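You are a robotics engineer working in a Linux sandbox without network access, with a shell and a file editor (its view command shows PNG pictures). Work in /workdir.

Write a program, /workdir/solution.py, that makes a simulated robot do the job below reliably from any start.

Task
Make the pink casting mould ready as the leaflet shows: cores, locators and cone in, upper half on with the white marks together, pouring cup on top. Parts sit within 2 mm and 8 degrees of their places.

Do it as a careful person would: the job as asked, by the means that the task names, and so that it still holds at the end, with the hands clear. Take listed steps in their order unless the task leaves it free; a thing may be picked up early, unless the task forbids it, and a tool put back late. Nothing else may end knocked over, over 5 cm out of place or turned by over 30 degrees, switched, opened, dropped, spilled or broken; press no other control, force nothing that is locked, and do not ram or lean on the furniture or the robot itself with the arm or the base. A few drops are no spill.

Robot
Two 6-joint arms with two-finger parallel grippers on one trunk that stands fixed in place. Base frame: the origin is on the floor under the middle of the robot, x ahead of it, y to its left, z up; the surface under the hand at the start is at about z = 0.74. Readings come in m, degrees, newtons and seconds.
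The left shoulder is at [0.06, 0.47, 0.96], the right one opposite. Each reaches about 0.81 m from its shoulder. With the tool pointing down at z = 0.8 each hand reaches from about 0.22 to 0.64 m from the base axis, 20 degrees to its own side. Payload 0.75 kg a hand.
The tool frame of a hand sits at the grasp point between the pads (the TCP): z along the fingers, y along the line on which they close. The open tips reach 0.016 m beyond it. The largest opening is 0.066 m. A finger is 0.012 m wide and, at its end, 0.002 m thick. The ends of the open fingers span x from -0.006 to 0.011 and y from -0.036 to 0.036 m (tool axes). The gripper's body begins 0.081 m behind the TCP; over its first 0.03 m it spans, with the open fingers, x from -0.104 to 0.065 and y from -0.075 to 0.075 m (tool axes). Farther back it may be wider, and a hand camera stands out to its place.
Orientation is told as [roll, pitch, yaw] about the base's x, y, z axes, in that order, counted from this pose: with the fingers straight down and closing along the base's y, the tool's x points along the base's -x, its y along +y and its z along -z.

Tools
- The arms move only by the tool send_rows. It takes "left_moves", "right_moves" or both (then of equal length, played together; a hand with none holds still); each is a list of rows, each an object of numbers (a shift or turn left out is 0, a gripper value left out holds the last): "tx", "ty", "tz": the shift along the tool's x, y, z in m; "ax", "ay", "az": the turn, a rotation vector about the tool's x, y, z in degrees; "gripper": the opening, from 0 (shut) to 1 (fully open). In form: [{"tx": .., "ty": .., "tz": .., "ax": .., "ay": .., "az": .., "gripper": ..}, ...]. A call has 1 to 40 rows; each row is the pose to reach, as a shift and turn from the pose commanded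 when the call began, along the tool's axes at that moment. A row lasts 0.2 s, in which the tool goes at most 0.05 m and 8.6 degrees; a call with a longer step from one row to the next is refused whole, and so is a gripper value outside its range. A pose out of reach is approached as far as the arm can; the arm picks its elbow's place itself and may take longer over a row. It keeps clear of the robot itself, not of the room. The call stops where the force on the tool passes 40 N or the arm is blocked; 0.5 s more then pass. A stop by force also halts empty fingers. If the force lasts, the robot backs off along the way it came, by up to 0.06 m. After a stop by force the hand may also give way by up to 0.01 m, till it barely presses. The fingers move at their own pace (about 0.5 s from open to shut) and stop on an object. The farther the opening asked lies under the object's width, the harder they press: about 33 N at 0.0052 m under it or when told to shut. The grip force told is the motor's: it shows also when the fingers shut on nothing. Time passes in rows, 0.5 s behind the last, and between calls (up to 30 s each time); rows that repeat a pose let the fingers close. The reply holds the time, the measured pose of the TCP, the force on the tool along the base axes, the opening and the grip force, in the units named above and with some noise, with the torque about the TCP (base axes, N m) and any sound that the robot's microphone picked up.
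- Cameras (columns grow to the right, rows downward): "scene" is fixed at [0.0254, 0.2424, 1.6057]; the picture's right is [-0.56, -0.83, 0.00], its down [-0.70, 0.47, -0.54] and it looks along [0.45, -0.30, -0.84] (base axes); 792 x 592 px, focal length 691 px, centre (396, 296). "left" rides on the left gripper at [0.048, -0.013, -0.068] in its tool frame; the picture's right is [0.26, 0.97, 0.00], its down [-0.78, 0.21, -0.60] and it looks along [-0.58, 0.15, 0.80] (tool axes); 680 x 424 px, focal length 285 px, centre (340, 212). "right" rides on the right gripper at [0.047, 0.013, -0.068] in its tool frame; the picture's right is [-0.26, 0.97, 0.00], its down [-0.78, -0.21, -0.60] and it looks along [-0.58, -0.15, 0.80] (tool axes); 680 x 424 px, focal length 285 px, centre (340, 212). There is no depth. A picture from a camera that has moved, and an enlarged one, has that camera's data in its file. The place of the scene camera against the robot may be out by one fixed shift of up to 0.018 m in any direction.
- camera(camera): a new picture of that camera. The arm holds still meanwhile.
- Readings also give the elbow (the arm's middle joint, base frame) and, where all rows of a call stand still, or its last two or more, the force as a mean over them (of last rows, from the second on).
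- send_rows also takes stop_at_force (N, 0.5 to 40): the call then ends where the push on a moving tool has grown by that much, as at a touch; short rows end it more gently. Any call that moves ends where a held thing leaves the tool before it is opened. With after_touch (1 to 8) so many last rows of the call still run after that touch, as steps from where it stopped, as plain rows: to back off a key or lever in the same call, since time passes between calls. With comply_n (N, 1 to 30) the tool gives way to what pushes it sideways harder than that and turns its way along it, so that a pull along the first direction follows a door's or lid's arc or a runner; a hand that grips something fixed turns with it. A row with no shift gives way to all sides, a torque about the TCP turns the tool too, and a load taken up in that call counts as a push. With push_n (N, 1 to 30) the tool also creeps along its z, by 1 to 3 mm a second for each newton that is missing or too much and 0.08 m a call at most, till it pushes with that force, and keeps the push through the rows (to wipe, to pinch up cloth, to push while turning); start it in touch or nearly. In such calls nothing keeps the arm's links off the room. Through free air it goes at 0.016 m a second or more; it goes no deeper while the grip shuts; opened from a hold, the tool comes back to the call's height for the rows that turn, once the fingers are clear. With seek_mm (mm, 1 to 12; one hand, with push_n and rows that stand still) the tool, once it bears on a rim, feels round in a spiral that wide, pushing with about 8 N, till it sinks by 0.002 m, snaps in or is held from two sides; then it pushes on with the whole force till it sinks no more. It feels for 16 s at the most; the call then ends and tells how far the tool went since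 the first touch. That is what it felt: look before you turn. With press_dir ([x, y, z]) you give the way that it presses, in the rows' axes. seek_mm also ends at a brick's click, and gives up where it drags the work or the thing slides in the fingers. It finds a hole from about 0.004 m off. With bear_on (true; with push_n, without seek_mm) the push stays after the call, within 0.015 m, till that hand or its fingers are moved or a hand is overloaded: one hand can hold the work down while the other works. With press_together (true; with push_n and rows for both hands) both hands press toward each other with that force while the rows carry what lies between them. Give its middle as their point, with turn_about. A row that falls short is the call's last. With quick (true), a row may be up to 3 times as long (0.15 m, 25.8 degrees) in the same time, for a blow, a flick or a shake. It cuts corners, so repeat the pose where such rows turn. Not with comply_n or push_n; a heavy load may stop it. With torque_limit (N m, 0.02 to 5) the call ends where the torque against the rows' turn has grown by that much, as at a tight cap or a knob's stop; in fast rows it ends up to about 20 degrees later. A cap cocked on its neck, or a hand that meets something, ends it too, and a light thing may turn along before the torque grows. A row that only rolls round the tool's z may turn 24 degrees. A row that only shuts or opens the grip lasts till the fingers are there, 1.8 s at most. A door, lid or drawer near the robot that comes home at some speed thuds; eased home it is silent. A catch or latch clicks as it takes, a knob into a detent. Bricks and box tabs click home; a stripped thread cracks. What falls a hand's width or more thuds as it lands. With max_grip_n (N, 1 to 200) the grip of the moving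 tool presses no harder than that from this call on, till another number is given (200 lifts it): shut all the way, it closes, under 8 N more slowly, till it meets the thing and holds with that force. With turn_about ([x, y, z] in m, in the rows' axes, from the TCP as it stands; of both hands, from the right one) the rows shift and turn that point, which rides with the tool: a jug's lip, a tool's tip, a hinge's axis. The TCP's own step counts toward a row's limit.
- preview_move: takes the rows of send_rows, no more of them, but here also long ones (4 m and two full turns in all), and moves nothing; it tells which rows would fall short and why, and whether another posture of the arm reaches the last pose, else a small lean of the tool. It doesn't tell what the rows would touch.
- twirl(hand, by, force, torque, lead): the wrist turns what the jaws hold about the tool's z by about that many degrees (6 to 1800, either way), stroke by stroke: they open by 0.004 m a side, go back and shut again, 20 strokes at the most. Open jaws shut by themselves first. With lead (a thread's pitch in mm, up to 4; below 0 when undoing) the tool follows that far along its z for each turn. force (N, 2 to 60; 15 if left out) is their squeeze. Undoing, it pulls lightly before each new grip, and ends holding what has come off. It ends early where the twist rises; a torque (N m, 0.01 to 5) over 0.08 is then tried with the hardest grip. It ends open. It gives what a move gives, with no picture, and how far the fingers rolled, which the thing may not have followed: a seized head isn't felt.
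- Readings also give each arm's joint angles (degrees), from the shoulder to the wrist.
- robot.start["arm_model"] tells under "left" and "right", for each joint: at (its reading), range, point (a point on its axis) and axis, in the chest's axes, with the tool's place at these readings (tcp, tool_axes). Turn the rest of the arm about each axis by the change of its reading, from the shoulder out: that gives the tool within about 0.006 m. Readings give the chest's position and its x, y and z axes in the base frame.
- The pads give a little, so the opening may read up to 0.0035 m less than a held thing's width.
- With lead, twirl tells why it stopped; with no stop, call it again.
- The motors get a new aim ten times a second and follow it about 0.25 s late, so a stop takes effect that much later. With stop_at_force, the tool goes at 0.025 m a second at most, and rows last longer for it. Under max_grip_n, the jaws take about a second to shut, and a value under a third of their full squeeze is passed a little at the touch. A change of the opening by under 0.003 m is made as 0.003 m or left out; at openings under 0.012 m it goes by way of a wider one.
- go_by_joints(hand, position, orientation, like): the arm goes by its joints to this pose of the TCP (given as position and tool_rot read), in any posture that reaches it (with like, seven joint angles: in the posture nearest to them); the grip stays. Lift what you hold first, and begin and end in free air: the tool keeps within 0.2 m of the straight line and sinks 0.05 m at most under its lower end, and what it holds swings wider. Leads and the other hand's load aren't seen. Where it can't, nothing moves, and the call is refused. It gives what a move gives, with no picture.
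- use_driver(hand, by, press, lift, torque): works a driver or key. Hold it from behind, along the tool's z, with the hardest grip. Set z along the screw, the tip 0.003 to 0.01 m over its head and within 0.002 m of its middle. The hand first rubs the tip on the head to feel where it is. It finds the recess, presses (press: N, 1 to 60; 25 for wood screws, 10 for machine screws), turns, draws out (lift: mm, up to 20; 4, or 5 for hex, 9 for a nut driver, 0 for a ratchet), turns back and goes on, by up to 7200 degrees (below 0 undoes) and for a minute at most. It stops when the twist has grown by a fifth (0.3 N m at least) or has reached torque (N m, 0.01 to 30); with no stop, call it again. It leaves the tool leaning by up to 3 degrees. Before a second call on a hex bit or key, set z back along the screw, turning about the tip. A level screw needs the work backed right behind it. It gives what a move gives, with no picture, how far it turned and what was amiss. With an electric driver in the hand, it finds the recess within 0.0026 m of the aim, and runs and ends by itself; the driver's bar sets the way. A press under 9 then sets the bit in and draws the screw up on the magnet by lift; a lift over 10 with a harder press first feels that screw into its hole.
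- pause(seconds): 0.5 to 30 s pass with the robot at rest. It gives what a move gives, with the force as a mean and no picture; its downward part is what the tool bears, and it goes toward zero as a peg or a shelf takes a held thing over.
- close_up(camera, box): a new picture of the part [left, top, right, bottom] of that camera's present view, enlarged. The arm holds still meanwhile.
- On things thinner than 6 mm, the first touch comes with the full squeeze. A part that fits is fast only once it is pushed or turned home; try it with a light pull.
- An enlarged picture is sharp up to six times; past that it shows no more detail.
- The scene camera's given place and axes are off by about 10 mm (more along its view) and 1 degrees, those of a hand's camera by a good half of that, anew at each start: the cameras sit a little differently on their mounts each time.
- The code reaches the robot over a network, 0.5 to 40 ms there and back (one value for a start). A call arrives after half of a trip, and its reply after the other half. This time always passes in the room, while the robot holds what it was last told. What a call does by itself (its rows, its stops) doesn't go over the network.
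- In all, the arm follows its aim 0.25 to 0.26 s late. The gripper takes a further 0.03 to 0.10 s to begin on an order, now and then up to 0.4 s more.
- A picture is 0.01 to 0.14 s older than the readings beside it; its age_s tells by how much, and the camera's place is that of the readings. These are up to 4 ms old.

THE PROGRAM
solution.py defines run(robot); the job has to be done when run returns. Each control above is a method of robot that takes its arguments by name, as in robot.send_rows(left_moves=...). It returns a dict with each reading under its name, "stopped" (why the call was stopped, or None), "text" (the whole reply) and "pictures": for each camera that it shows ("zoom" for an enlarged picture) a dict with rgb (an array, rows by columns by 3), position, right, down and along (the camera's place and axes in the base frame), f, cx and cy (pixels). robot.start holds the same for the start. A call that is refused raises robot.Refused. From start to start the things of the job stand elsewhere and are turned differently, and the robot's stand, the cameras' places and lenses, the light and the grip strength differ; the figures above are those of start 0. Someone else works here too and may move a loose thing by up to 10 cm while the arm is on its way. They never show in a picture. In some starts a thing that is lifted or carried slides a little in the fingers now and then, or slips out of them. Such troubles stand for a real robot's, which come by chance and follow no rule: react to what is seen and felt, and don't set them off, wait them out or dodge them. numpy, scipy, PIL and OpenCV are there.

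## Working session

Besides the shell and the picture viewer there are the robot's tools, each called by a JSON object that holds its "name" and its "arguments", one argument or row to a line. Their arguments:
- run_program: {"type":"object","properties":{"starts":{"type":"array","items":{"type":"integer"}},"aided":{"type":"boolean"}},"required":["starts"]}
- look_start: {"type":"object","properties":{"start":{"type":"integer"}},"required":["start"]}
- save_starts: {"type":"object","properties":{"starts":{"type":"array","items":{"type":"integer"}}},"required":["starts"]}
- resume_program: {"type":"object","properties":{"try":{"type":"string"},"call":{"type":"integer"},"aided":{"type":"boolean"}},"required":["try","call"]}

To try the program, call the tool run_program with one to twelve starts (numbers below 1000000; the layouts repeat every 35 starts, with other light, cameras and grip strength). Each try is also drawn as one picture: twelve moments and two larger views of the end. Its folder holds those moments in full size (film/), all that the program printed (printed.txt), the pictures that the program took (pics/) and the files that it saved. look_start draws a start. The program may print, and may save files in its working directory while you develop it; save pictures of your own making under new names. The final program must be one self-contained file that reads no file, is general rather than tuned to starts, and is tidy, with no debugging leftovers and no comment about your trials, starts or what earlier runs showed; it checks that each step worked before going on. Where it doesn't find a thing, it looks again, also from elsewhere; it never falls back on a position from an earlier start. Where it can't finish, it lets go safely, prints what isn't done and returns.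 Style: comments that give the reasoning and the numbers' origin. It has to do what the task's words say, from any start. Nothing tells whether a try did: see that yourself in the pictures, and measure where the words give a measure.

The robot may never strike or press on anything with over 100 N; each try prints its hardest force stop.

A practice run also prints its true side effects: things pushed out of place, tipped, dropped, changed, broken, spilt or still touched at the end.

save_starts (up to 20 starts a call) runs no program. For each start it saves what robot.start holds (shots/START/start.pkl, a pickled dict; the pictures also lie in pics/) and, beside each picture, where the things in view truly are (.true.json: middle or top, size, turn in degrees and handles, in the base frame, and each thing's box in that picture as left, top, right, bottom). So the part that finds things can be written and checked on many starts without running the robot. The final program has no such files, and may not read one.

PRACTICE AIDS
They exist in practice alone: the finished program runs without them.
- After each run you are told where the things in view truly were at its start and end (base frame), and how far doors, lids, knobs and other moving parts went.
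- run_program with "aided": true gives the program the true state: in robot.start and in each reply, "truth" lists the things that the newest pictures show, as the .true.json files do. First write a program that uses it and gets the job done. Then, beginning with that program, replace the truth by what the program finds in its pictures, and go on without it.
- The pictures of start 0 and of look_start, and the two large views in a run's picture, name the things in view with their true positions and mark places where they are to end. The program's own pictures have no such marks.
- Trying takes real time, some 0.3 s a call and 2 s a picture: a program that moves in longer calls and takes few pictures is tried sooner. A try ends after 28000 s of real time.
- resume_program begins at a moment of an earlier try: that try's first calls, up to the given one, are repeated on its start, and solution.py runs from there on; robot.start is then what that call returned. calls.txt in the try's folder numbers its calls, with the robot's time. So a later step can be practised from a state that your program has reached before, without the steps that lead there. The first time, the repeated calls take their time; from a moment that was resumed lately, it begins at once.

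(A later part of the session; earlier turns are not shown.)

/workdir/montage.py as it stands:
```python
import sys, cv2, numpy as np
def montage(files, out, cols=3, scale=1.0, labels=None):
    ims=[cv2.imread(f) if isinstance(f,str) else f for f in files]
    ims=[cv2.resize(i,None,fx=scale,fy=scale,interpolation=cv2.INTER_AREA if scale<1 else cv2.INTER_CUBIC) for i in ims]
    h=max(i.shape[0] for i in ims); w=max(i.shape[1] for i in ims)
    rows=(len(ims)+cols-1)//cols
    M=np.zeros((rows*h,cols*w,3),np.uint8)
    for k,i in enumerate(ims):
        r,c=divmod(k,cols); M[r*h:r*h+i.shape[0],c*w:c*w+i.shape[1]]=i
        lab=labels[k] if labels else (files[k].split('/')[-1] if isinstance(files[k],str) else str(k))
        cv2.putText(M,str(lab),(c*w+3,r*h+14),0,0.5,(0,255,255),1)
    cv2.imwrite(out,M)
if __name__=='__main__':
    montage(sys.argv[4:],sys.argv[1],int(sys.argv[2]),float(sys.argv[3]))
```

View /workdir/v/m1.png

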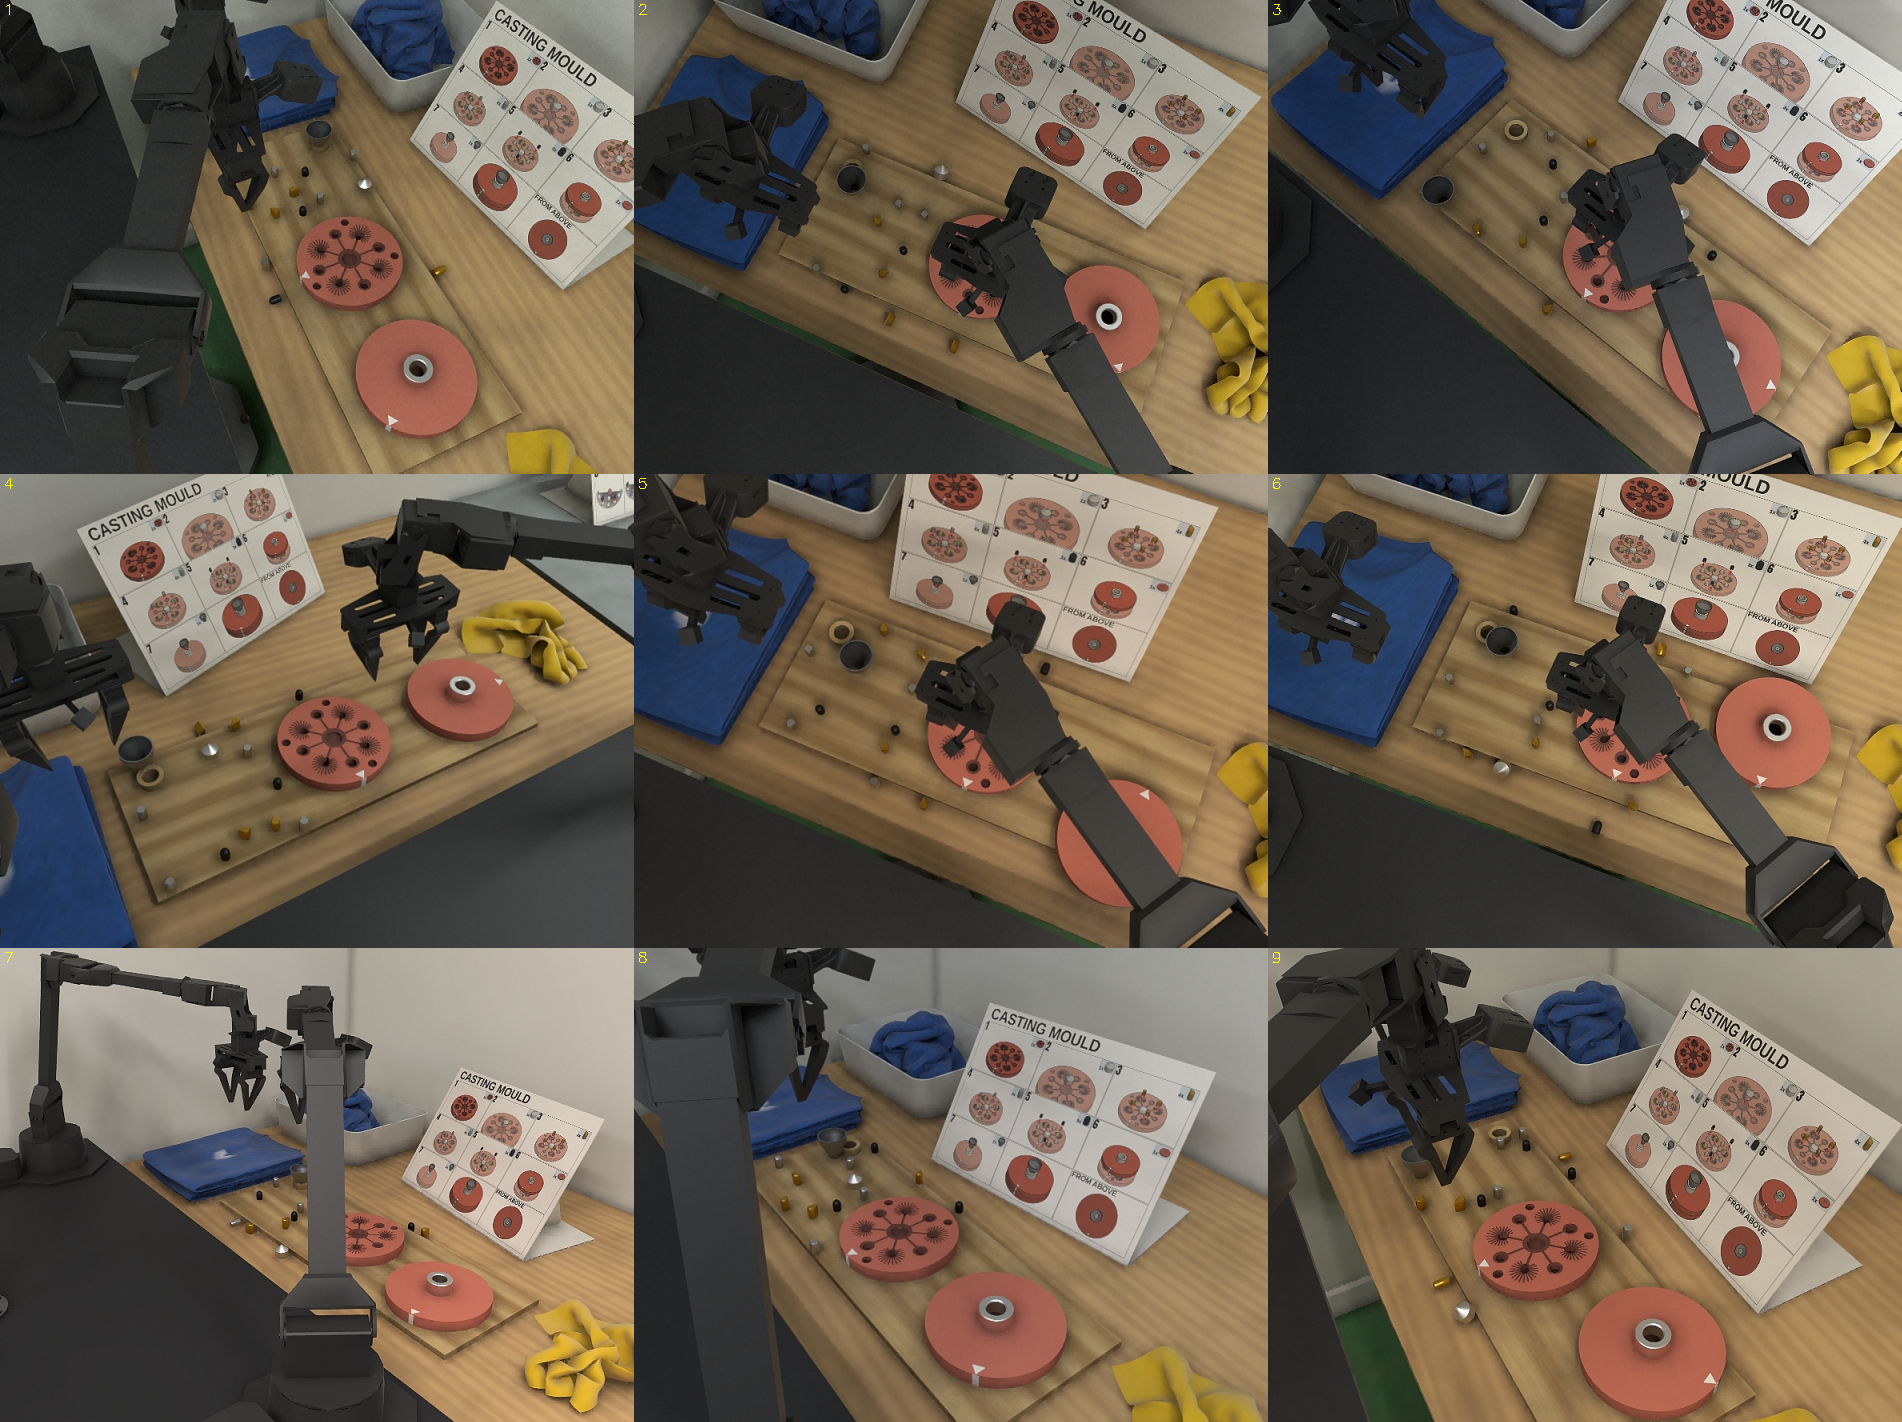

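```bash
cd /workdir; cat > truth.py <<'E'
import json
def start_truth(s):
    T={}
    for c in ['scene','left','right']:
        for t in json.load(open(f'/workdir/shots/{s}/pics/000_{c}.true.json'))['things']:
            T[(t['name'],tuple(t['centre']))]=t
    return list(T.values())
E
python3 - <<'E'
from truth import *
from collections import Counter
for s in range(35):
    T=start_truth(s)
    g=lambda n:[t for t in T if t['name']==n]
    f=lambda t:f"({t['centre'][0]:.2f},{t['centre'][1]:.2f},{t['centre'][2]:.3f} y{t['yaw']:.0f} t{t['tilt']})"
    print(s,len(T),'L',*map(f,g('lower mould half')),'U',*map(f,g('upper mould half')),'cone',*map(f,g('spreader cone')),'cup',*map(f,g('pouring cup')),'lying',[t['name'][:4] for t in T if t['tilt']>5 and t['name'][-4:] in('core','ator')])
import numpy as np
P=np.array([t['centre'] for s in range(35) for t in start_truth(s) if t['name'][-4:] in('core','ator','cone')])
print(P.min(0),P.max(0))
print(Counter(t['name'] for s in range(35) for t in start_truth(s)))
E
```

```text
0 16 L (0.46,-0.07,0.762 y-90 t0) U (0.52,-0.30,0.773 y16 t0) cone (0.62,0.03,0.750 y142 t137) cup (0.50,0.21,0.775 y-152 t0) lying []
1 16 L (0.46,-0.07,0.762 y-90 t0) U (0.46,-0.30,0.773 y-55 t0) cone (0.56,0.07,0.764 y140 t0) cup (0.53,0.21,0.775 y-90 t0) lying ['drop', 'dome']
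2 16 L (0.41,-0.07,0.762 y-90 t0) U (0.41,-0.30,0.773 y-55 t0) cone (0.55,0.06,0.757 y-93 t35) cup (0.45,0.19,0.775 y114 t0) lying ['drop', 'drop']
3 16 L (0.41,0.03,0.762 y-90 t0) U (0.38,-0.19,0.773 y9 t0) cone (0.54,-0.01,0.752 y173 t0) cup (0.30,0.32,0.775 y-111 t0) lying []
4 16 L (0.41,0.03,0.762 y-90 t0) U (0.39,-0.21,0.773 y-6 t0) cone (0.49,0.21,0.764 y-90 t0) cup (0.51,0.31,0.775 y-15 t0) lying ['drop']
5 16 L (0.41,-0.02,0.762 y-90 t0) U (0.33,-0.26,0.773 y80 t0) cone (0.56,-0.01,0.750 y144 t137) cup (0.44,0.21,0.775 y-120 t0) lying ['dome']
6 16 L (0.41,-0.02,0.762 y-90 t0) U (0.48,-0.23,0.773 y-88 t0) cone (0.28,0.15,0.757 y-125 t33) cup (0.46,0.22,0.775 y93 t0) lying ['drop', 'dome']
7 16 L (0.46,-0.07,0.762 y-90 t0) U (0.44,-0.30,0.773 y-76 t0) cone (0.32,-0.01,0.752 y-157 t0) cup (0.53,0.21,0.775 y-90 t0) lying ['drop', 'roun']
8 16 L (0.41,-0.07,0.762 y-90 t0) U (0.41,-0.30,0.773 y-55 t0) cone (0.43,0.10,0.764 y158 t0) cup (0.45,0.21,0.775 y-65 t0) lying []
9 16 L (0.46,-0.07,0.762 y-90 t0) U (0.50,-0.30,0.773 y21 t0) cone (0.33,-0.12,0.757 y-169 t33) cup (0.37,0.18,0.775 y-9 t0) lying ['drop', 'drop']
10 16 L (0.41,-0.02,0.762 y-90 t0) U (0.44,-0.26,0.773 y79 t0) cone (0.56,0.10,0.750 y53 t137) cup (0.53,0.23,0.775 y-112 t0) lying []
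11 16 L (0.46,-0.07,0.762 y-90 t0) U (0.53,-0.31,0.773 y90 t0) cone (0.54,0.11,0.764 y-90 t0) cup (0.45,0.12,0.775 y-18 t0) lying ['roun', 'roun']
12 16 L (0.45,-0.03,0.762 y-90 t0) U (0.45,-0.26,0.773 y-55 t0) cone (0.53,0.15,0.764 y-90 t0) cup (0.57,0.24,0.775 y-2 t0) lying []
13 16 L (0.38,-0.06,0.762 y5 t0) U (0.41,-0.30,0.773 y-55 t0) cone (0.54,-0.10,0.757 y-82 t36) cup (0.52,0.17,0.775 y115 t0) lying []
14 16 L (0.46,-0.07,0.762 y-90 t0) U (0.43,-0.30,0.773 y-79 t0) cone (0.33,-0.00,0.757 y5 t33) cup (0.57,0.14,0.775 y113 t0) lying []
15 16 L (0.41,-0.02,0.762 y-90 t0) U (0.32,-0.26,0.773 y95 t0) cone (0.56,-0.01,0.750 y-33 t137) cup (0.48,0.26,0.775 y-90 t0) lying ['drop']
16 16 L (0.51,-0.07,0.762 y-90 t0) U (0.51,-0.33,0.773 y90 t0) cone (0.62,0.10,0.764 y-79 t0) cup (0.65,0.15,0.760 y174 t67) lying ['dome']
17 16 L (0.46,-0.07,0.762 y-90 t0) U (0.47,-0.27,0.773 y-180 t0) cone (0.59,0.10,0.757 y83 t34) cup (0.53,0.21,0.775 y-90 t0) lying ['roun']
18 16 L (0.40,-0.06,0.762 y-1 t0) U (0.42,-0.29,0.773 y-179 t0) cone (0.53,-0.14,0.764 y-28 t0) cup (0.52,0.20,0.775 y90 t0) lying []
19 16 L (0.46,-0.07,0.762 y-90 t0) U (0.51,-0.29,0.773 y-100 t0) cone (0.57,0.08,0.764 y128 t0) cup (0.53,0.21,0.775 y-90 t0) lying ['drop', 'drop', 'drop']
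20 16 L (0.46,-0.02,0.762 y-90 t0) U (0.49,-0.27,0.773 y89 t0) cone (0.62,0.14,0.750 y114 t137) cup (0.63,0.22,0.759 y90 t68) lying ['dome']
21 16 L (0.41,-0.07,0.762 y-90 t0) U (0.41,-0.30,0.773 y-55 t0) cone (0.55,0.09,0.752 y81 t0) cup (0.45,0.17,0.775 y8 t0) lying ['dome']
22 16 L (0.46,-0.07,0.762 y-90 t0) U (0.42,-0.31,0.773 y10 t0) cone (0.30,-0.04,0.750 y110 t137) cup (0.50,0.16,0.775 y99 t0) lying []
23 16 L (0.42,-0.06,0.762 y-177 t0) U (0.42,-0.30,0.773 y-55 t0) cone (0.53,0.08,0.764 y118 t0) cup (0.48,0.21,0.775 y-90 t0) lying ['roun']
24 16 L (0.46,-0.07,0.762 y-90 t0) U (0.52,-0.30,0.773 y-10 t0) cone (0.59,0.03,0.757 y-71 t38) cup (0.57,0.14,0.775 y133 t0) lying ['roun']
25 16 L (0.41,-0.07,0.762 y-90 t0) U (0.45,-0.28,0.773 y10 t0) cone (0.28,0.05,0.757 y-132 t34) cup (0.48,0.21,0.775 y-90 t0) lying []
26 16 L (0.41,-0.07,0.762 y-90 t0) U (0.41,-0.30,0.773 y-55 t0) cone (0.57,-0.06,0.750 y-14 t137) cup (0.48,0.21,0.775 y-90 t0) lying ['drop', 'dome']
27 16 L (0.41,-0.02,0.762 y-90 t0) U (0.45,-0.25,0.773 y106 t0) cone (0.55,0.11,0.757 y-98 t33) cup (0.52,0.23,0.775 y153 t0) lying ['roun']
28 16 L (0.46,-0.07,0.762 y-90 t0) U (0.51,-0.30,0.773 y84 t0) cone (0.53,0.05,0.764 y-80 t0) cup (0.53,0.20,0.775 y-90 t0) lying ['roun', 'dome']
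29 16 L (0.41,-0.07,0.762 y-90 t0) U (0.41,-0.30,0.773 y-55 t0) cone (0.34,0.09,0.764 y-133 t0) cup (0.48,0.16,0.775 y119 t0) lying []
30 16 L (0.41,-0.02,0.762 y-90 t0) U (0.41,-0.25,0.773 y-55 t0) cone (0.53,0.14,0.764 y64 t0) cup (0.53,0.25,0.775 y36 t0) lying ['drop']
31 16 L (0.32,-0.02,0.762 y-92 t0) U (0.46,-0.26,0.773 y-90 t0) cone (0.49,0.05,0.764 y-100 t0) cup (0.57,0.27,0.760 y-3 t67) lying []
32 16 L (0.46,-0.07,0.762 y-90 t0) U (0.51,-0.32,0.773 y-92 t0) cone (0.43,0.10,0.764 y-91 t0) cup (0.57,0.18,0.775 y117 t0) lying ['drop', 'roun']
33 16 L (0.46,-0.02,0.762 y-90 t0) U (0.49,-0.26,0.773 y95 t0) cone (0.54,0.11,0.764 y-46 t0) cup (0.56,0.27,0.775 y-176 t0) lying ['roun', 'dome']
34 16 L (0.41,-0.02,0.762 y-90 t0) U (0.46,-0.23,0.773 y179 t0) cone (0.57,-0.10,0.750 y128 t137) cup (0.43,0.21,0.775 y-144 t0) lying ['drop']
[ 0.239 -0.199  0.745] [0.627 0.339 0.764]
Counter({'drop core': 139, 'round core': 139, 'domed locator': 105, 'lower mould half': 35, 'spreader cone': 35, 'upper mould half': 35, 'pouring cup': 35, 'mould board': 31, 'folded work t-shirt': 6})
```

```bash
cd /workdir; cat > solution.py <<'E'
import numpy as np, cv2
def run(robot):
    print([m for m in dir(robot) if not m.startswith('_')])
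    def z(name, cam, box):
        r=robot.close_up(camera=cam, box=box)
        print(name, r.keys(), {k:(v.shape if k=='rgb' else v) for k,v in r['pictures']['zoom'].items()})
    z('a','scene',[440,20,790,400])
    for j in range(3):
        for i in range(3):
            x=[455,550,650][i]-j*22; y=[105,120,145][i]+j*66-10
            z('p','scene',[x-15,y-10,x+115,y+90])
    z('m','scene',[250,290,430,430])
    z('m','scene',[150,220,320,380])
    z('m','scene',[350,380,560,560])
E
```

```text
(no output)
```

{"name": "run_program", "arguments": {
  "starts": [8],
  "aided": true
}}

```text
start 8: the program ran to its end; ended at 0 s after 13 calls; force stops 0; side effects: none; picture: runs/003_start8/film.png
truly, at the start (base frame, m): lower mould half middle [0.41, -0.073, 0.762], turned -90.0 degrees; drop core middle [0.332, 0.062, 0.763], turned -80.0 degrees; drop core middle [0.526, 0.041, 0.763], turned -56.0 degrees; drop core middle [0.352, 0.165, 0.763], turned 18.0 degrees; drop core middle [0.307, 0.11, 0.763], turned -46.0 degrees; round core middle [0.295, -0.019, 0.763], turned 66.0 degrees; round core middle [0.451, 0.152, 0.763], turned 162.0 degrees; round core middle [0.35, 0.234, 0.763], turned 5.0 degrees; round core middle [0.423, 0.055, 0.763], turned -55.0 degrees; domed locator middle [0.516, 0.176, 0.762], turned -152.0 degrees; domed locator middle [0.372, 0.056, 0.762], turned 56.0 degrees; domed locator middle [0.529, -0.067, 0.762], turned 27.0 degrees; spreader cone middle [0.43, 0.1, 0.764], turned 158.0 degrees; upper mould half middle [0.41, -0.298, 0.773], turned -55.0 degrees; pouring cup middle [0.448, 0.208, 0.775], turned -65.0 degrees; mould board middle [0.41, -0.073, 0.753], turned -90.0 degrees
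truly, at the end (base frame, m): lower mould half middle [0.41, -0.073, 0.762], turned -90.0 degrees; drop core middle [0.332, 0.062, 0.763], turned -80.0 degrees; drop core middle [0.526, 0.041, 0.763], turned -56.0 degrees; drop core middle [0.352, 0.165, 0.763], turned 18.0 degrees; drop core middle [0.307, 0.11, 0.763], turned -46.0 degrees; round core middle [0.295, -0.019, 0.763], turned 66.0 degrees; round core middle [0.451, 0.152, 0.763], turned 162.0 degrees; round core middle [0.35, 0.234, 0.763], turned 5.0 degrees; round core middle [0.423, 0.055, 0.763], turned -55.0 degrees; domed locator middle [0.516, 0.176, 0.762], turned -152.0 degrees; domed locator middle [0.372, 0.056, 0.762], turned 56.0 degrees; domed locator middle [0.529, -0.067, 0.762], turned 27.0 degrees; spreader cone middle [0.43, 0.1, 0.764], turned 158.0 degrees; upper mould half middle [0.41, -0.298, 0.773], turned -55.0 degrees; pouring cup middle [0.448, 0.208, 0.775], turned -65.0 degrees; mould board middle [0.41, -0.073, 0.753], turned -90.0 degrees
it has an f, cx and cy of its own', 'truth', 'pictures']) {'position': array([ 0.0411, -0.7045,  1.3583]), 'right': array([ 0.7998, -0.6002,  0.    ]), 'down': array([-0.3457, -0.4606, -0.8175]), 'along': array([ 0.4907,  0.6539, -0.5759]), 'f': 4597.2, 'cx': -1273.4, 'cy': 621.6, 'age_s': 0.096, 'rgb': (592, 792, 3)}
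p dict_keys(['stopped', 'text', '5.92 times; it has an f, cx and cy of its own', 'truth', 'pictures']) {'position': array([ 0.0411, -0.7045,  1.3583]), 'right': array([ 0.7998, -0.6002,  0.    ]), 'down': array([-0.3457, -0.4606, -0.8175]), 'along': array([ 0.4907,  0.6539, -0.5759]), 'f': 4597.2, 'cx': 11.2, 'cy': 467.7, 'age_s': 0.073, 'rgb': (592, 792, 3)}
p dict_keys(['stopped', 'text', '5.92 times; it has an f, cx and cy of its own', 'truth', 'pictures']) {'position': array([ 0.0411, -0.7045,  1.3583]), 'right': array([ 0.7998, -0.6002,  0.    ]), 'down': array([-0.3457, -0.4606, -0.8175]), 'along': array([ 0.4907,  0.6539, -0.5759]), 'f': 4597.2, 'cx': -551.2, 'cy': 378.9, 'age_s': 0.083, 'rgb': (592, 792, 3)}
p dict_keys(['stopped', 'text', '5.92 times; it has an f, cx and cy of its own', 'truth', 'pictures']) {'position': array([ 0.0411, -0.7045,  1.3583]), 'right': array([ 0.7998, -0.6002,  0.    ]), 'down': array([-0.3457, -0.4606, -0.8175]), 'along': array([ 0.4907,  0.6539, -0.5759]), 'f': 4597.2, 'cx': -1143.2, 'cy': 230.9, 'age_s': 0.093, 'rgb': (592, 792, 3)}
m dict_keys(['stopped', 'text', '4.23 times; it has an f, cx and cy of its own', 'truth', 'pictures']) {'position': array([ 0.0411, -0.7045,  1.3583]), 'right': array([ 0.7998, -0.6002,  0.    ]), 'down': array([-0.3457, -0.4606, -0.8175]), 'along': array([ 0.4907,  0.6539, -0.5759]), 'f': 3283.7, 'cx': 632.8, 'cy': 25.4, 'age_s': 0.069, 'rgb': (592, 792, 3)}
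m dict_keys(['stopped', 'text', '3.70 times; it has an f, cx and cy of its own', 'truth', 'pictures']) {'position': array([ 0.0411, -0.7045,  1.3583]), 'right': array([ 0.7998, -0.6002,  0.    ]), 'down': array([-0.3457, -0.4606, -0.8175]), 'along': array([ 0.4907,  0.6539, -0.5759]), 'f': 2873.3, 'cx': 991.7, 'cy': 281.2, 'age_s': 0.089, 'rgb': (592, 792, 3)}
m dict_keys(['stopped', 'text', '3.29 times; it has an f, cx and cy of its own', 'truth', 'pictures']) {'position': array([ 0.0411, -0.7045,  1.3583]), 'right': array([ 0.7998, -0.6002,  0.    ]), 'down': array([-0.3457, -0.4606, -0.8175]), 'along': array([ 0.4907,  0.6539, -0.5759]), 'f': 2554.0, 'cx': 202.0, 'cy': -276.3, 'age_s': 0.076, 'rgb': (592, 792, 3)}
```

```bash
cd /workdir; ls -R runs | head -60; head -c 900 runs/003_start8/printed.txt; cat runs/003_start8/calls.txt | head; python3 montage.py v/m.png 3 0.8 $(ls runs/003_start8/pics/*zoom*.png | sed -n 2,10p);  python3 montage.py v/m2.png 2 1 $(ls runs/003_start8/pics/*zoom*.png | sed -n '1p;11,13p')
```

```text
runs:
003_start8

runs/003_start8:
calls.txt
film
film.png
pics
printed.txt
solution.py

runs/003_start8/film:
00_0s.png
01_0s.png
02_0s.png
03_0s.png
04_0s.png
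05_0s.png
06_0s.png
07_0s.png
08_0s.png
09_0s.png
10_0s.png
11_0s.png

runs/003_start8/pics:
000_left.json
000_left.png
000_right.json
000_right.png
000_scene.json
000_scene.png
001_zoom.json
001_zoom.png
002_zoom.json
002_zoom.png
003_zoom.json
003_zoom.png
004_zoom.json
004_zoom.png
005_zoom.json
005_zoom.png
006_zoom.json
006_zoom.png
007_zoom.json
007_zoom.png
008_zoom.json
008_zoom.png
009_zoom.json
009_zoom.png
010_zoom.json
010_zoom.png
011_zoom.json
011_zoom.png
012_zoom.json
012_zoom.png
013_zoom.json
013_zoom.png
['Refused', 'start']
a dict_keys(['stopped', 'text', '1.56 times; it has an f, cx and cy of its own', 'truth', 'pictures']) {'position': array([ 0.0411, -0.7045,  1.3583]), 'right': array([ 0.7998, -0.6002,  0.    ]), 'down': array([-0.3457, -0.4606, -0.8175]), 'along': array([ 0.4907,  0.6539, -0.5759]), 'f': 1209.8, 'cx': 175.1, 'cy': 430.0, 'age_s': 0.073, 'rgb': (592, 792, 3)}
p dict_keys(['stopped', 'text', '5.92 times; it has an f, cx and cy of its own', 'truth', 'pictures']) {'position': array([ 0.0411, -0.7045,  1.3583]), 'right': array([ 0.7998, -0.6002,  0.    ]), 'down': array([-0.3457, -0.4606, -0.8175]), 'along': array([ 0.4907,  0.6539, -0.5759]), 'f': 4597.2, 'cx': -249.3, 'cy': 1249.1, 'age_s': 0.083, 'rgb': (592, 792, 3)}
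p dict_keys(['stopped', 'text', '5.92 times; it has an f, cx and cy of its own', 'truth', 'pictures']) {'position': array([ 0.0411, -0.7045,  1.3583]),1 0.0 s close_up
2 0.1 s close_up
3 0.1 s close_up
4 0.1 s close_up
5 0.1 s close_up
6 0.1 s close_up
7 0.1 s close_up
8 0.1 s close_up
9 0.1 s close_up
10 0.2 s close_up
```

View /workdir/v/m.png

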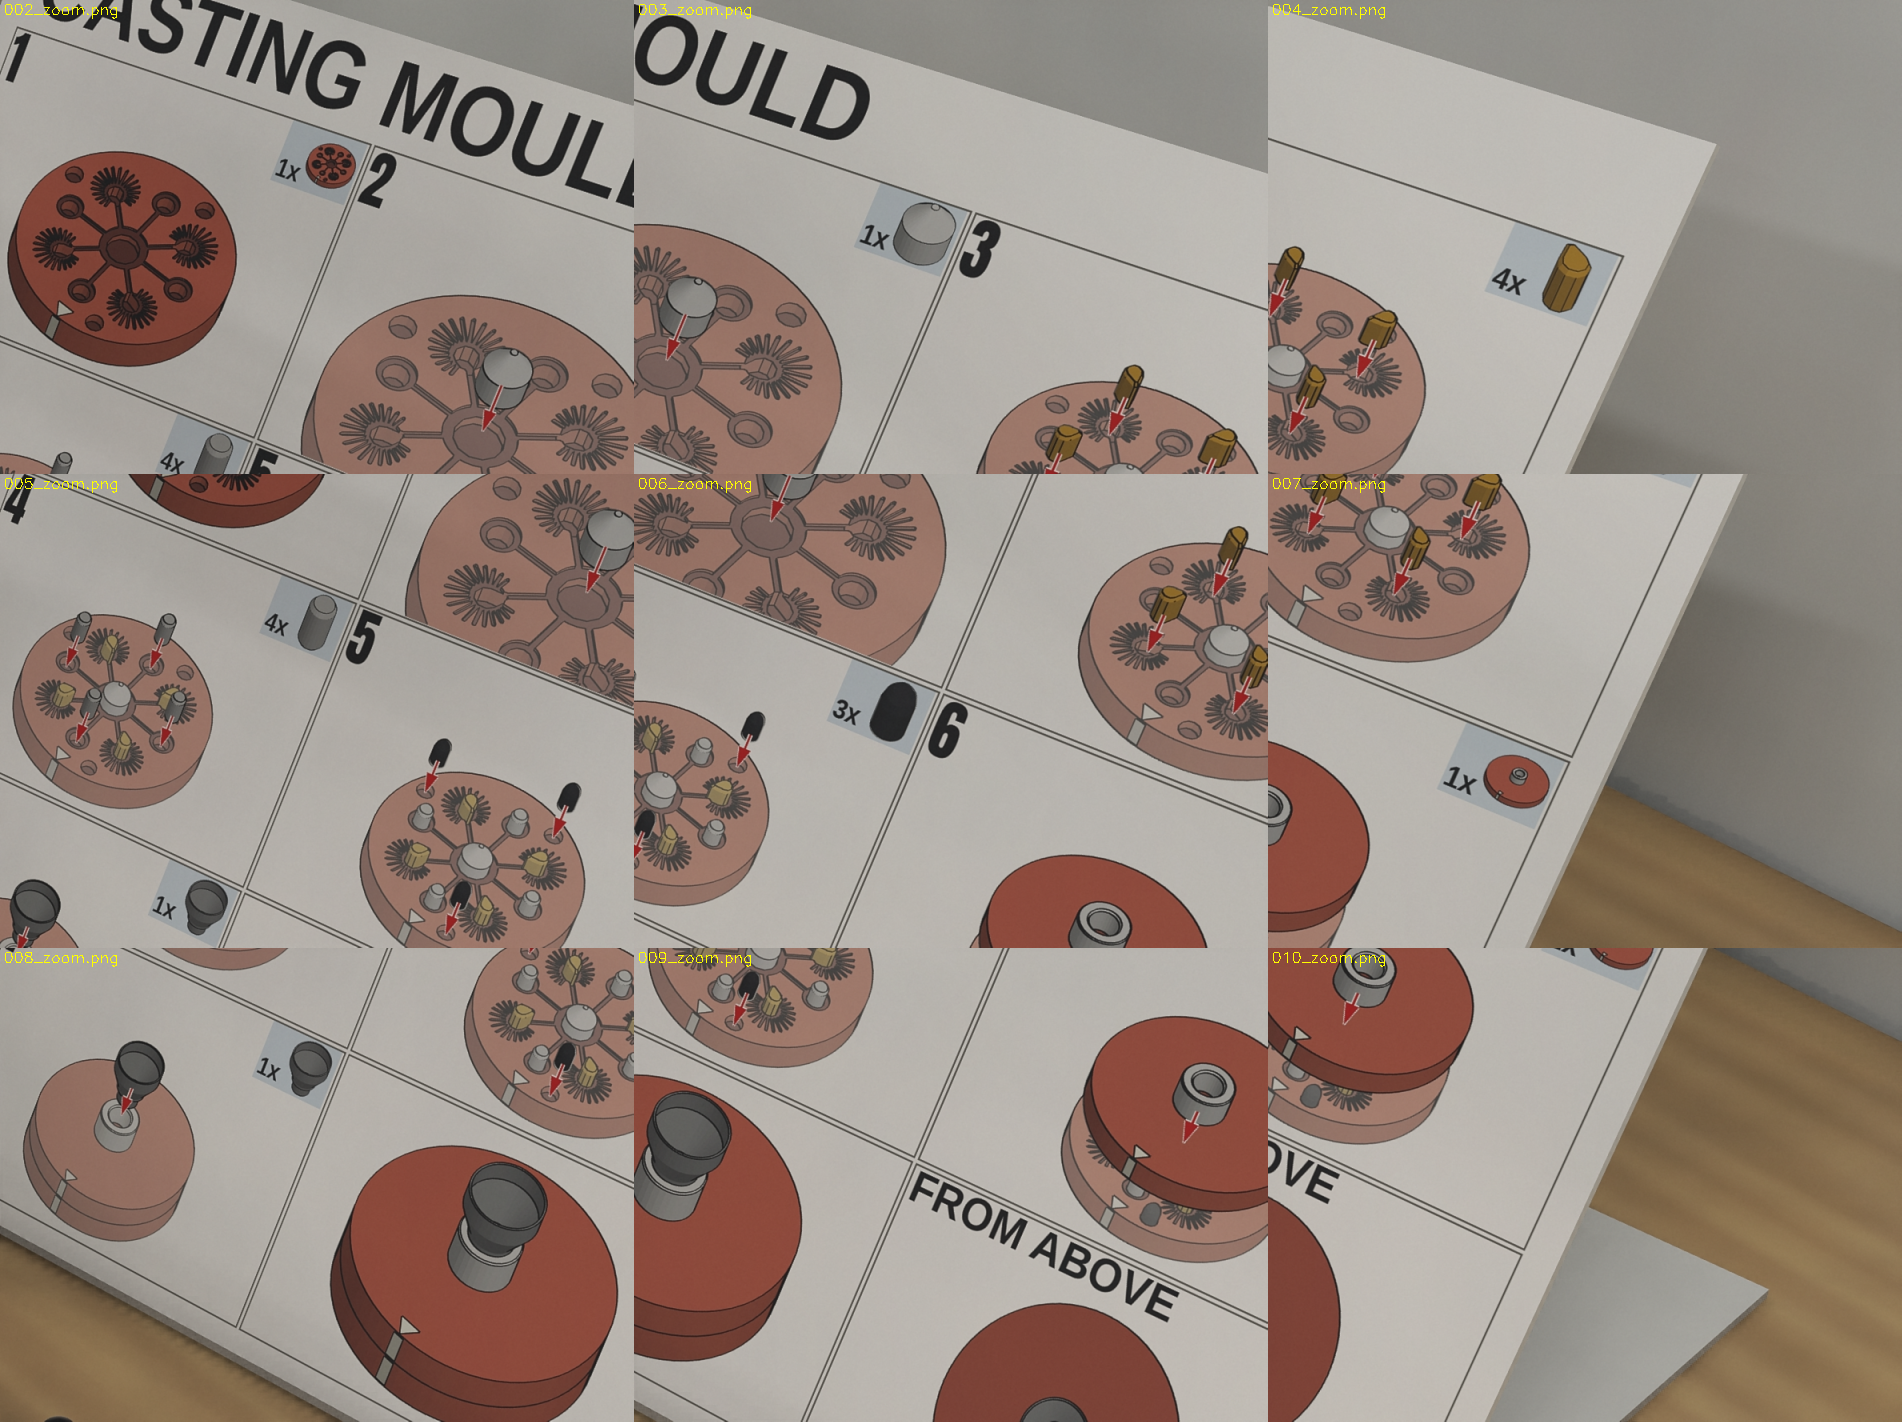

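View /workdir/v/m2.png

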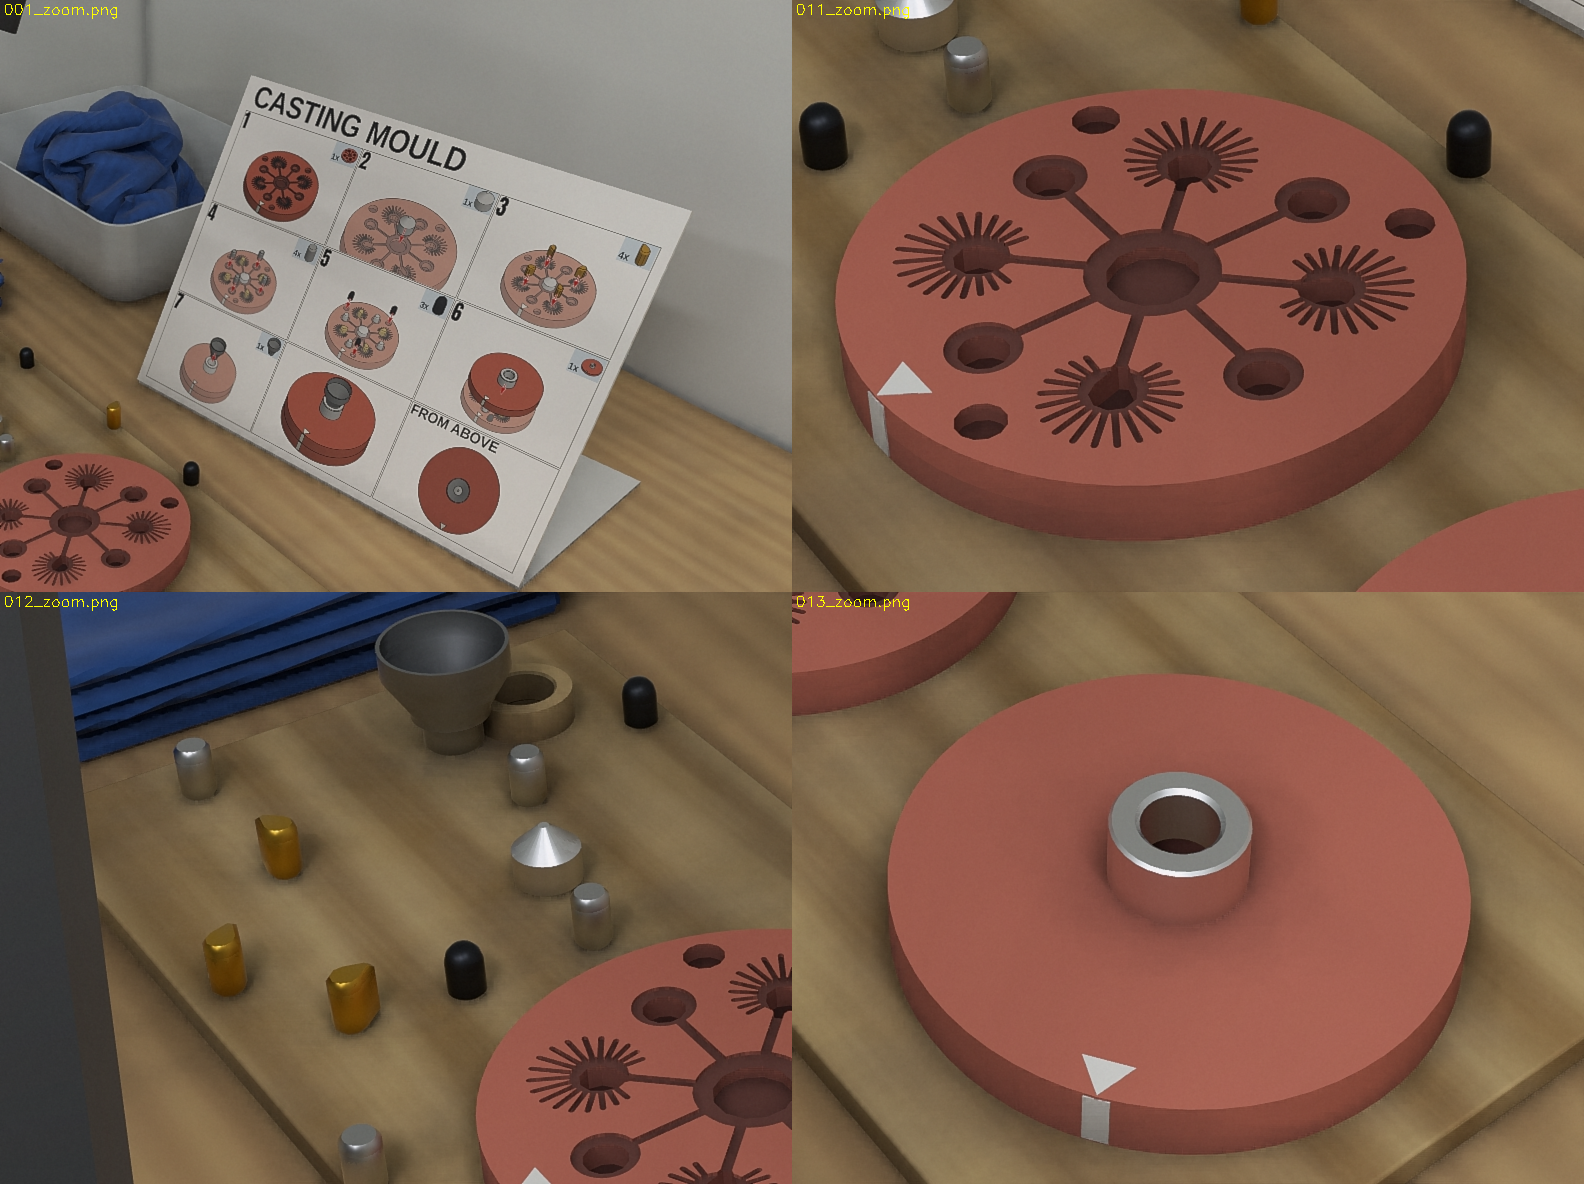

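```bash
cd /workdir; mkdir -p exp; cat > exp/base.py <<'E'
import numpy as np, cv2, pickle, os, time
from scipy.spatial.transform import Rotation as Rot
DOWN=np.diag([-1.,1.,-1.])
SH={'left':np.array([.06,.47,.96]),'right':np.array([.06,-.47,.96])}
def rv(v): return Rot.from_rotvec(np.asarray(v,float)).as_matrix()
def Rz(d): return rv([0,0,np.radians(d)])
def Ry(d): return rv([0,np.radians(d),0])
def Rx(d): return rv([np.radians(d),0,0])
def ori(yaw,tilt=0): return Rz(yaw)@Ry(-tilt)@DOWN
LOG=[]
class A:
    def __init__(s,robot,side):
        s.r=robot; s.side=side; s.up(robot.start,'start')
    def up(s,r,tag,**k):
        if s.side+'_position' in r:
            s.p=np.array(r[s.side+'_position']); s.R=Rot.from_euler('xyz',r[s.side+'_tool_rot'],degrees=True).as_matrix()@DOWN
            s.last=r
        rr={a:b for a,b in r.items() if a!='pictures'}
        rr['pictures']={c:{a:b for a,b in p.items() if a!='rgb'} for c,p in r.get('pictures',{}).items()}
        LOG.append((s.side,tag,rr,k)); return r
    def rel(s,dp,dR=np.eye(3),step=.04,grip=None,hold=0,**kw):
        t=s.R.T@np.asarray(dp,float); w=np.degrees(Rot.from_matrix(s.R.T@dR@s.R).as_rotvec())
        n=int(max(1,np.ceil(np.linalg.norm(t)/step),np.ceil(np.linalg.norm(w)/8)))
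        rows=[]
        for i in list(range(1,n+1))+[n]*hold:
            f=i/n; row=dict(zip(['tx','ty','tz','ax','ay','az'],map(float,np.r_[t*f,w*f])))
            if grip is not None: row['gripper']=grip
            rows.append(row)
        return s.up(s.r.send_rows(**{s.side+'_moves':rows},**kw),'move',dp=dp,dR=dR)
    def go(s,p,R=None,n=1,**kw):
        R=s.R if R is None else R
        for i in range(n): r=s.rel(np.asarray(p)-s.p,R@s.R.T,**kw)
        return r
    def pic(s,name=None,box=None,cam=None):
        cam=cam or s.side
        r=s.r.camera(camera=cam) if box is None else s.r.close_up(camera=cam,box=list(map(float,box)))
        p=r['pictures']['zoom' if box is not None else cam]
        s.up(r,'pic',name=name,last=LOG and {a:b for a,b in s.last.items() if a not in('pictures','truth')})
        if name: cv2.imwrite(f'x_{name}.png',p['rgb'][...,::-1])
        return p
def dump(): pickle.dump(LOG,open('log.pkl','wb'))
def az(side,p): return np.degrees(np.arctan2(p[1]-SH[side][1],p[0]-SH[side][0]))
E
cat > exp/e1.py <<'E'
def run(robot):
    print(os.getcwd(), os.cpu_count())
    a=A(robot,'right')
    M=np.array([.41,-.073,.772])
    y=az('right',M)
    t=time.time()
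    r=a.go(M+[0,0,.12],ori(y)); print(r.keys(), r['text'], time.time()-t, list(r.get('pictures',{})))
    print(r['truth'][:2] if 'truth' in r else None)
    for i in range(4):
        r=a.go(M+[0,0,.12],ori(y)); print((a.p-M-[0,0,.12])*1000, np.degrees(Rot.from_matrix(a.R@ori(y).T).as_rotvec()), r['right_wrist_force'], r['clock'])
    t=time.time(); a.pic('a'); print(time.time()-t)
    a.pic('a_s',cam='scene')
    for ax in range(3):
        for sg in (1,-1):
            out=[]
            for i in range(8):
                p0=a.p.copy(); d=np.zeros(3); d[ax]=sg*.001
                r=a.rel(d); out.append(np.round((a.p-p0)*1000,1).tolist())
            print(ax,sg,out, r['right_wrist_force'])
    a.go(M+[0,0,.04],ori(y),n=3); a.pic('b'); a.rel([0,0,0],grip=.25,hold=2); a.pic('c'); a.rel([0,0,0],grip=0,hold=2); a.pic('d')
    a.pic('d_z',box=[250,100,430,220])
    a.go(M+[0,0,.06],ori(y,30),n=3,grip=1); a.pic('e'); a.pic('e_s',cam='scene'); a.pic('e_sz',cam='scene',box=[150,150,450,430])
    dump()
E
cat exp/base.py exp/e1.py > solution.py
```

```text
(no output)
```

{"name": "run_program", "arguments": {
  "starts": [8],
  "aided": true
}}

```text
start 8: the program ran to its end; ended at 47 s after 70 calls; force stops 0; side effects: none; picture: runs/004_start8/film.png
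truly, at the start (base frame, m): lower mould half middle [0.41, -0.073, 0.762], turned -90.0 degrees; drop core middle [0.332, 0.062, 0.763], turned -80.0 degrees; drop core middle [0.526, 0.041, 0.763], turned -56.0 degrees; drop core middle [0.352, 0.165, 0.763], turned 18.0 degrees; drop core middle [0.307, 0.11, 0.763], turned -46.0 degrees; round core middle [0.295, -0.019, 0.763], turned 66.0 degrees; round core middle [0.451, 0.152, 0.763], turned 162.0 degrees; round core middle [0.35, 0.234, 0.763], turned 5.0 degrees; round core middle [0.423, 0.055, 0.763], turned -55.0 degrees; domed locator middle [0.516, 0.176, 0.762], turned -152.0 degrees; domed locator middle [0.372, 0.056, 0.762], turned 56.0 degrees; domed locator middle [0.529, -0.067, 0.762], turned 27.0 degrees; spreader cone middle [0.43, 0.1, 0.764], turned 158.0 degrees; upper mould half middle [0.41, -0.298, 0.773], turned -55.0 degrees; pouring cup middle [0.448, 0.208, 0.775], turned -65.0 degrees; mould board middle [0.41, -0.073, 0.753], turned -90.0 degrees
truly, at the end (base frame, m): lower mould half middle [0.41, -0.073, 0.762], turned -90.0 degrees; drop core middle [0.332, 0.062, 0.763], turned -80.0 degrees; drop core middle [0.526, 0.041, 0.763], turned -56.0 degrees; drop core middle [0.352, 0.165, 0.763], turned 18.0 degrees; drop core middle [0.307, 0.11, 0.763], turned -46.0 degrees; round core middle [0.295, -0.019, 0.763], turned 66.0 degrees; round core middle [0.451, 0.152, 0.763], turned 162.0 degrees; round core middle [0.35, 0.234, 0.763], turned 5.0 degrees; round core middle [0.423, 0.055, 0.763], turned -55.0 degrees; domed locator middle [0.516, 0.176, 0.762], turned -152.0 degrees; domed locator middle [0.372, 0.056, 0.762], turned 56.0 degrees; domed locator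 middle [0.529, -0.067, 0.762], turned 27.0 degrees; spreader cone middle [0.43, 0.1, 0.764], turned 158.0 degrees; upper mould half middle [0.41, -0.298, 0.773], turned -55.0 degrees; pouring cup middle [0.448, 0.208, 0.775], turned -65.0 degrees; mould board middle [0.41, -0.073, 0.753], turned -90.0 degrees
joints allow a turn about the tool's z of", 'chest position', 'chest axes', 'truth', 'pictures']) clock: 2.0
left_position: [0.335, 0.2512, 1.0564]
left_tool_rot: [0.5, 0.4, 0.0]
left_wrist_force: [0.1, 0.6, 0.0]
left_ft_torque: [-0.01, 0.0, 0.0]
left_finger_gap: 0.066
left_gripper_force: 0.0
left_joint angles: [38.5, -1.1, 0.0, 92.1, -0.1, 89.7, 38.5]
left_elbow: [0.102, 0.4371, 1.2611]
right_position: [0.4075, -0.0742, 0.8965]
right_tool_rot: [-0.1, 0.0, 48.2]
right_wrist_force: [-3.7, -5.0, -1.1]
right_ft_torque: [-0.09, 0.08, 0.02]
right_finger_gap: 0.066
right_gripper_force: 0.2
right_joint angles: [48.8, 38.5, 0.0, 63.3, -0.1, 78.3, 0.5]
right_elbow: [0.214, -0.2952, 1.1581]
right joints allow a turn about the tool's z of: [170.0, -170.0]
chest position: [0.0001, 0.0001, 0.96]
chest axes: [[1.0, 0.0, 0.0], [0.0, 1.0, 0.0], [0.0, 0.0, 1.0]] 2.0547072887420654 []
[{'name': 'lower mould half', 'centre': [0.41, -0.073, 0.762], 'size': [0.179, 0.179, 0.02], 'yaw': -90.0, 'tilt': 0, 'foot_top_z': [0.752, 0.772]}, {'name': 'drop core', 'centre': [0.332, 0.062, 0.763], 'size': [0.013, 0.018, 0.022], 'yaw': -80.0, 'tilt': 0, 'foot_top_z': [0.752, 0.774]}]
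[ 0.1  0.8 -1. ] [0.33892189 0.23480242 0.30013817] [-4.9, -4.8, 0.3] 2.7
[2.  0.9 0.2] [ 0.21630279 -0.05668489  0.29996455] [-3.0, -2.8, 0.4] 3.4
[ 1.5 -1.  -3.3] [-0.27354275 -0.1586641  -0.09994755] [3.5, 3.1, 0.8] 4.2
[-0.4 -0.6 -3.3] [-0.57335485  0.10612264 -0.09889974] [-0.5, -1.7, -0.7] 4.9
0.9704322814941406
0 1 [[-0.5, -0.4, 0.1], [0.4, 0.5, 1.3], [0.5, 0.4, 1.5], [0.8, 0.5, 1.0], [1.1, 0.8, 2.2], [0.5, -0.1, 0.0], [1.3, 0.7, 0.5], [0.6, 0.0, -0.1]] [-4.3, -5.7, -0.7]
0 -1 [[0.3, 0.1, 0.0], [0.1, 0.0, 0.0], [-0.1, 0.0, -0.1], [0.0, -0.1, -0.1], [-0.9, -0.2, -1.8], [-1.3, -0.6, -1.6], [-0.6, 0.1, -1.0], [-1.4, -0.3, -2.1]] [3.0, 3.8, 1.0]
1 1 [[-0.9, 0.0, -0.8], [-0.6, 0.3, 0.1], [-0.5, 0.7, 0.1], [-0.3, 1.6, 2.0], [0.1, 0.7, 0.6], [-0.3, 0.5, 0.2], [0.5, 1.3, 2.4], [0.6, 2.0, 1.9]] [-4.5, -5.2, -1.1]
1 -1 [[0.0, 0.1, 0.0], [0.0, 0.0, 0.0], [-0.5, -0.5, -0.9], [-0.5, -0.9, -2.3], [-0.2, -1.1, -1.5], [-0.3, -1.8, -2.1], [-0.3, -1.0, -1.6], [-0.1, -0.9, -1.7]] [4.4, 4.5, 0.3]
2 1 [[0.3, -0.4, -0.1], [0.0, -0.1, 0.1], [-0.5, -0.9, 0.0], [0.0, 0.1, 0.2], [0.0, 0.0, 0.2], [-0.5, -0.3, 0.6], [0.3, -0.5, 0.2], [-0.1, -0.4, 0.1]] [0.0, -0.2, -2.3]
2 -1 [[0.1, 0.0, 0.3], [0.0, 0.0, 0.2], [0.4, 0.5, 0.0], [0.0, 0.0, 0.0], [0.1, 0.0, 0.1], [0.5, 0.3, 0.2], [0.4, 0.5, -0.1], [0.2, 0.2, -0.6]] [3.4, 4.7, -0.1]
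```

```bash
cd /workdir; head -c 700 runs/004_start8/printed.txt; ls runs/004_start8 ; cd runs/004_start8; python3 /workdir/montage.py /workdir/v/m.png 2 1 x_a.png x_b.png x_c.png x_d_z.png x_e.png x_e_sz.png
```

```text
/workdir/runs/004_start8 2
dict_keys(['stopped', 'text', 'clock', 'left_position', 'left_tool_rot', 'left_wrist_force', 'left_ft_torque', 'left_finger_gap', 'left_gripper_force', 'left_joint angles', 'left_elbow', 'right_position', 'right_tool_rot', 'right_wrist_force', 'right_ft_torque', 'right_finger_gap', 'right_gripper_force', 'right_joint angles', 'right_elbow', "right joints allow a turn about the tool's z of", 'chest position', 'chest axes', 'truth', 'pictures']) clock: 2.0
left_position: [0.335, 0.2512, 1.0564]
left_tool_rot: [0.5, 0.4, 0.0]
left_wrist_force: [0.1, 0.6, 0.0]
left_ft_torque: [-0.01, 0.0, 0.0]
left_finger_gap: 0.066
left_gripper_force: 0.0
left_joint angles: [38.5, -1.calls.txt
film
film.png
log.pkl
pics
printed.txt
solution.py
x_a.png
x_a_s.png
x_b.png
x_c.png
x_d.png
x_d_z.png
x_e.png
x_e_s.png
x_e_sz.png
```

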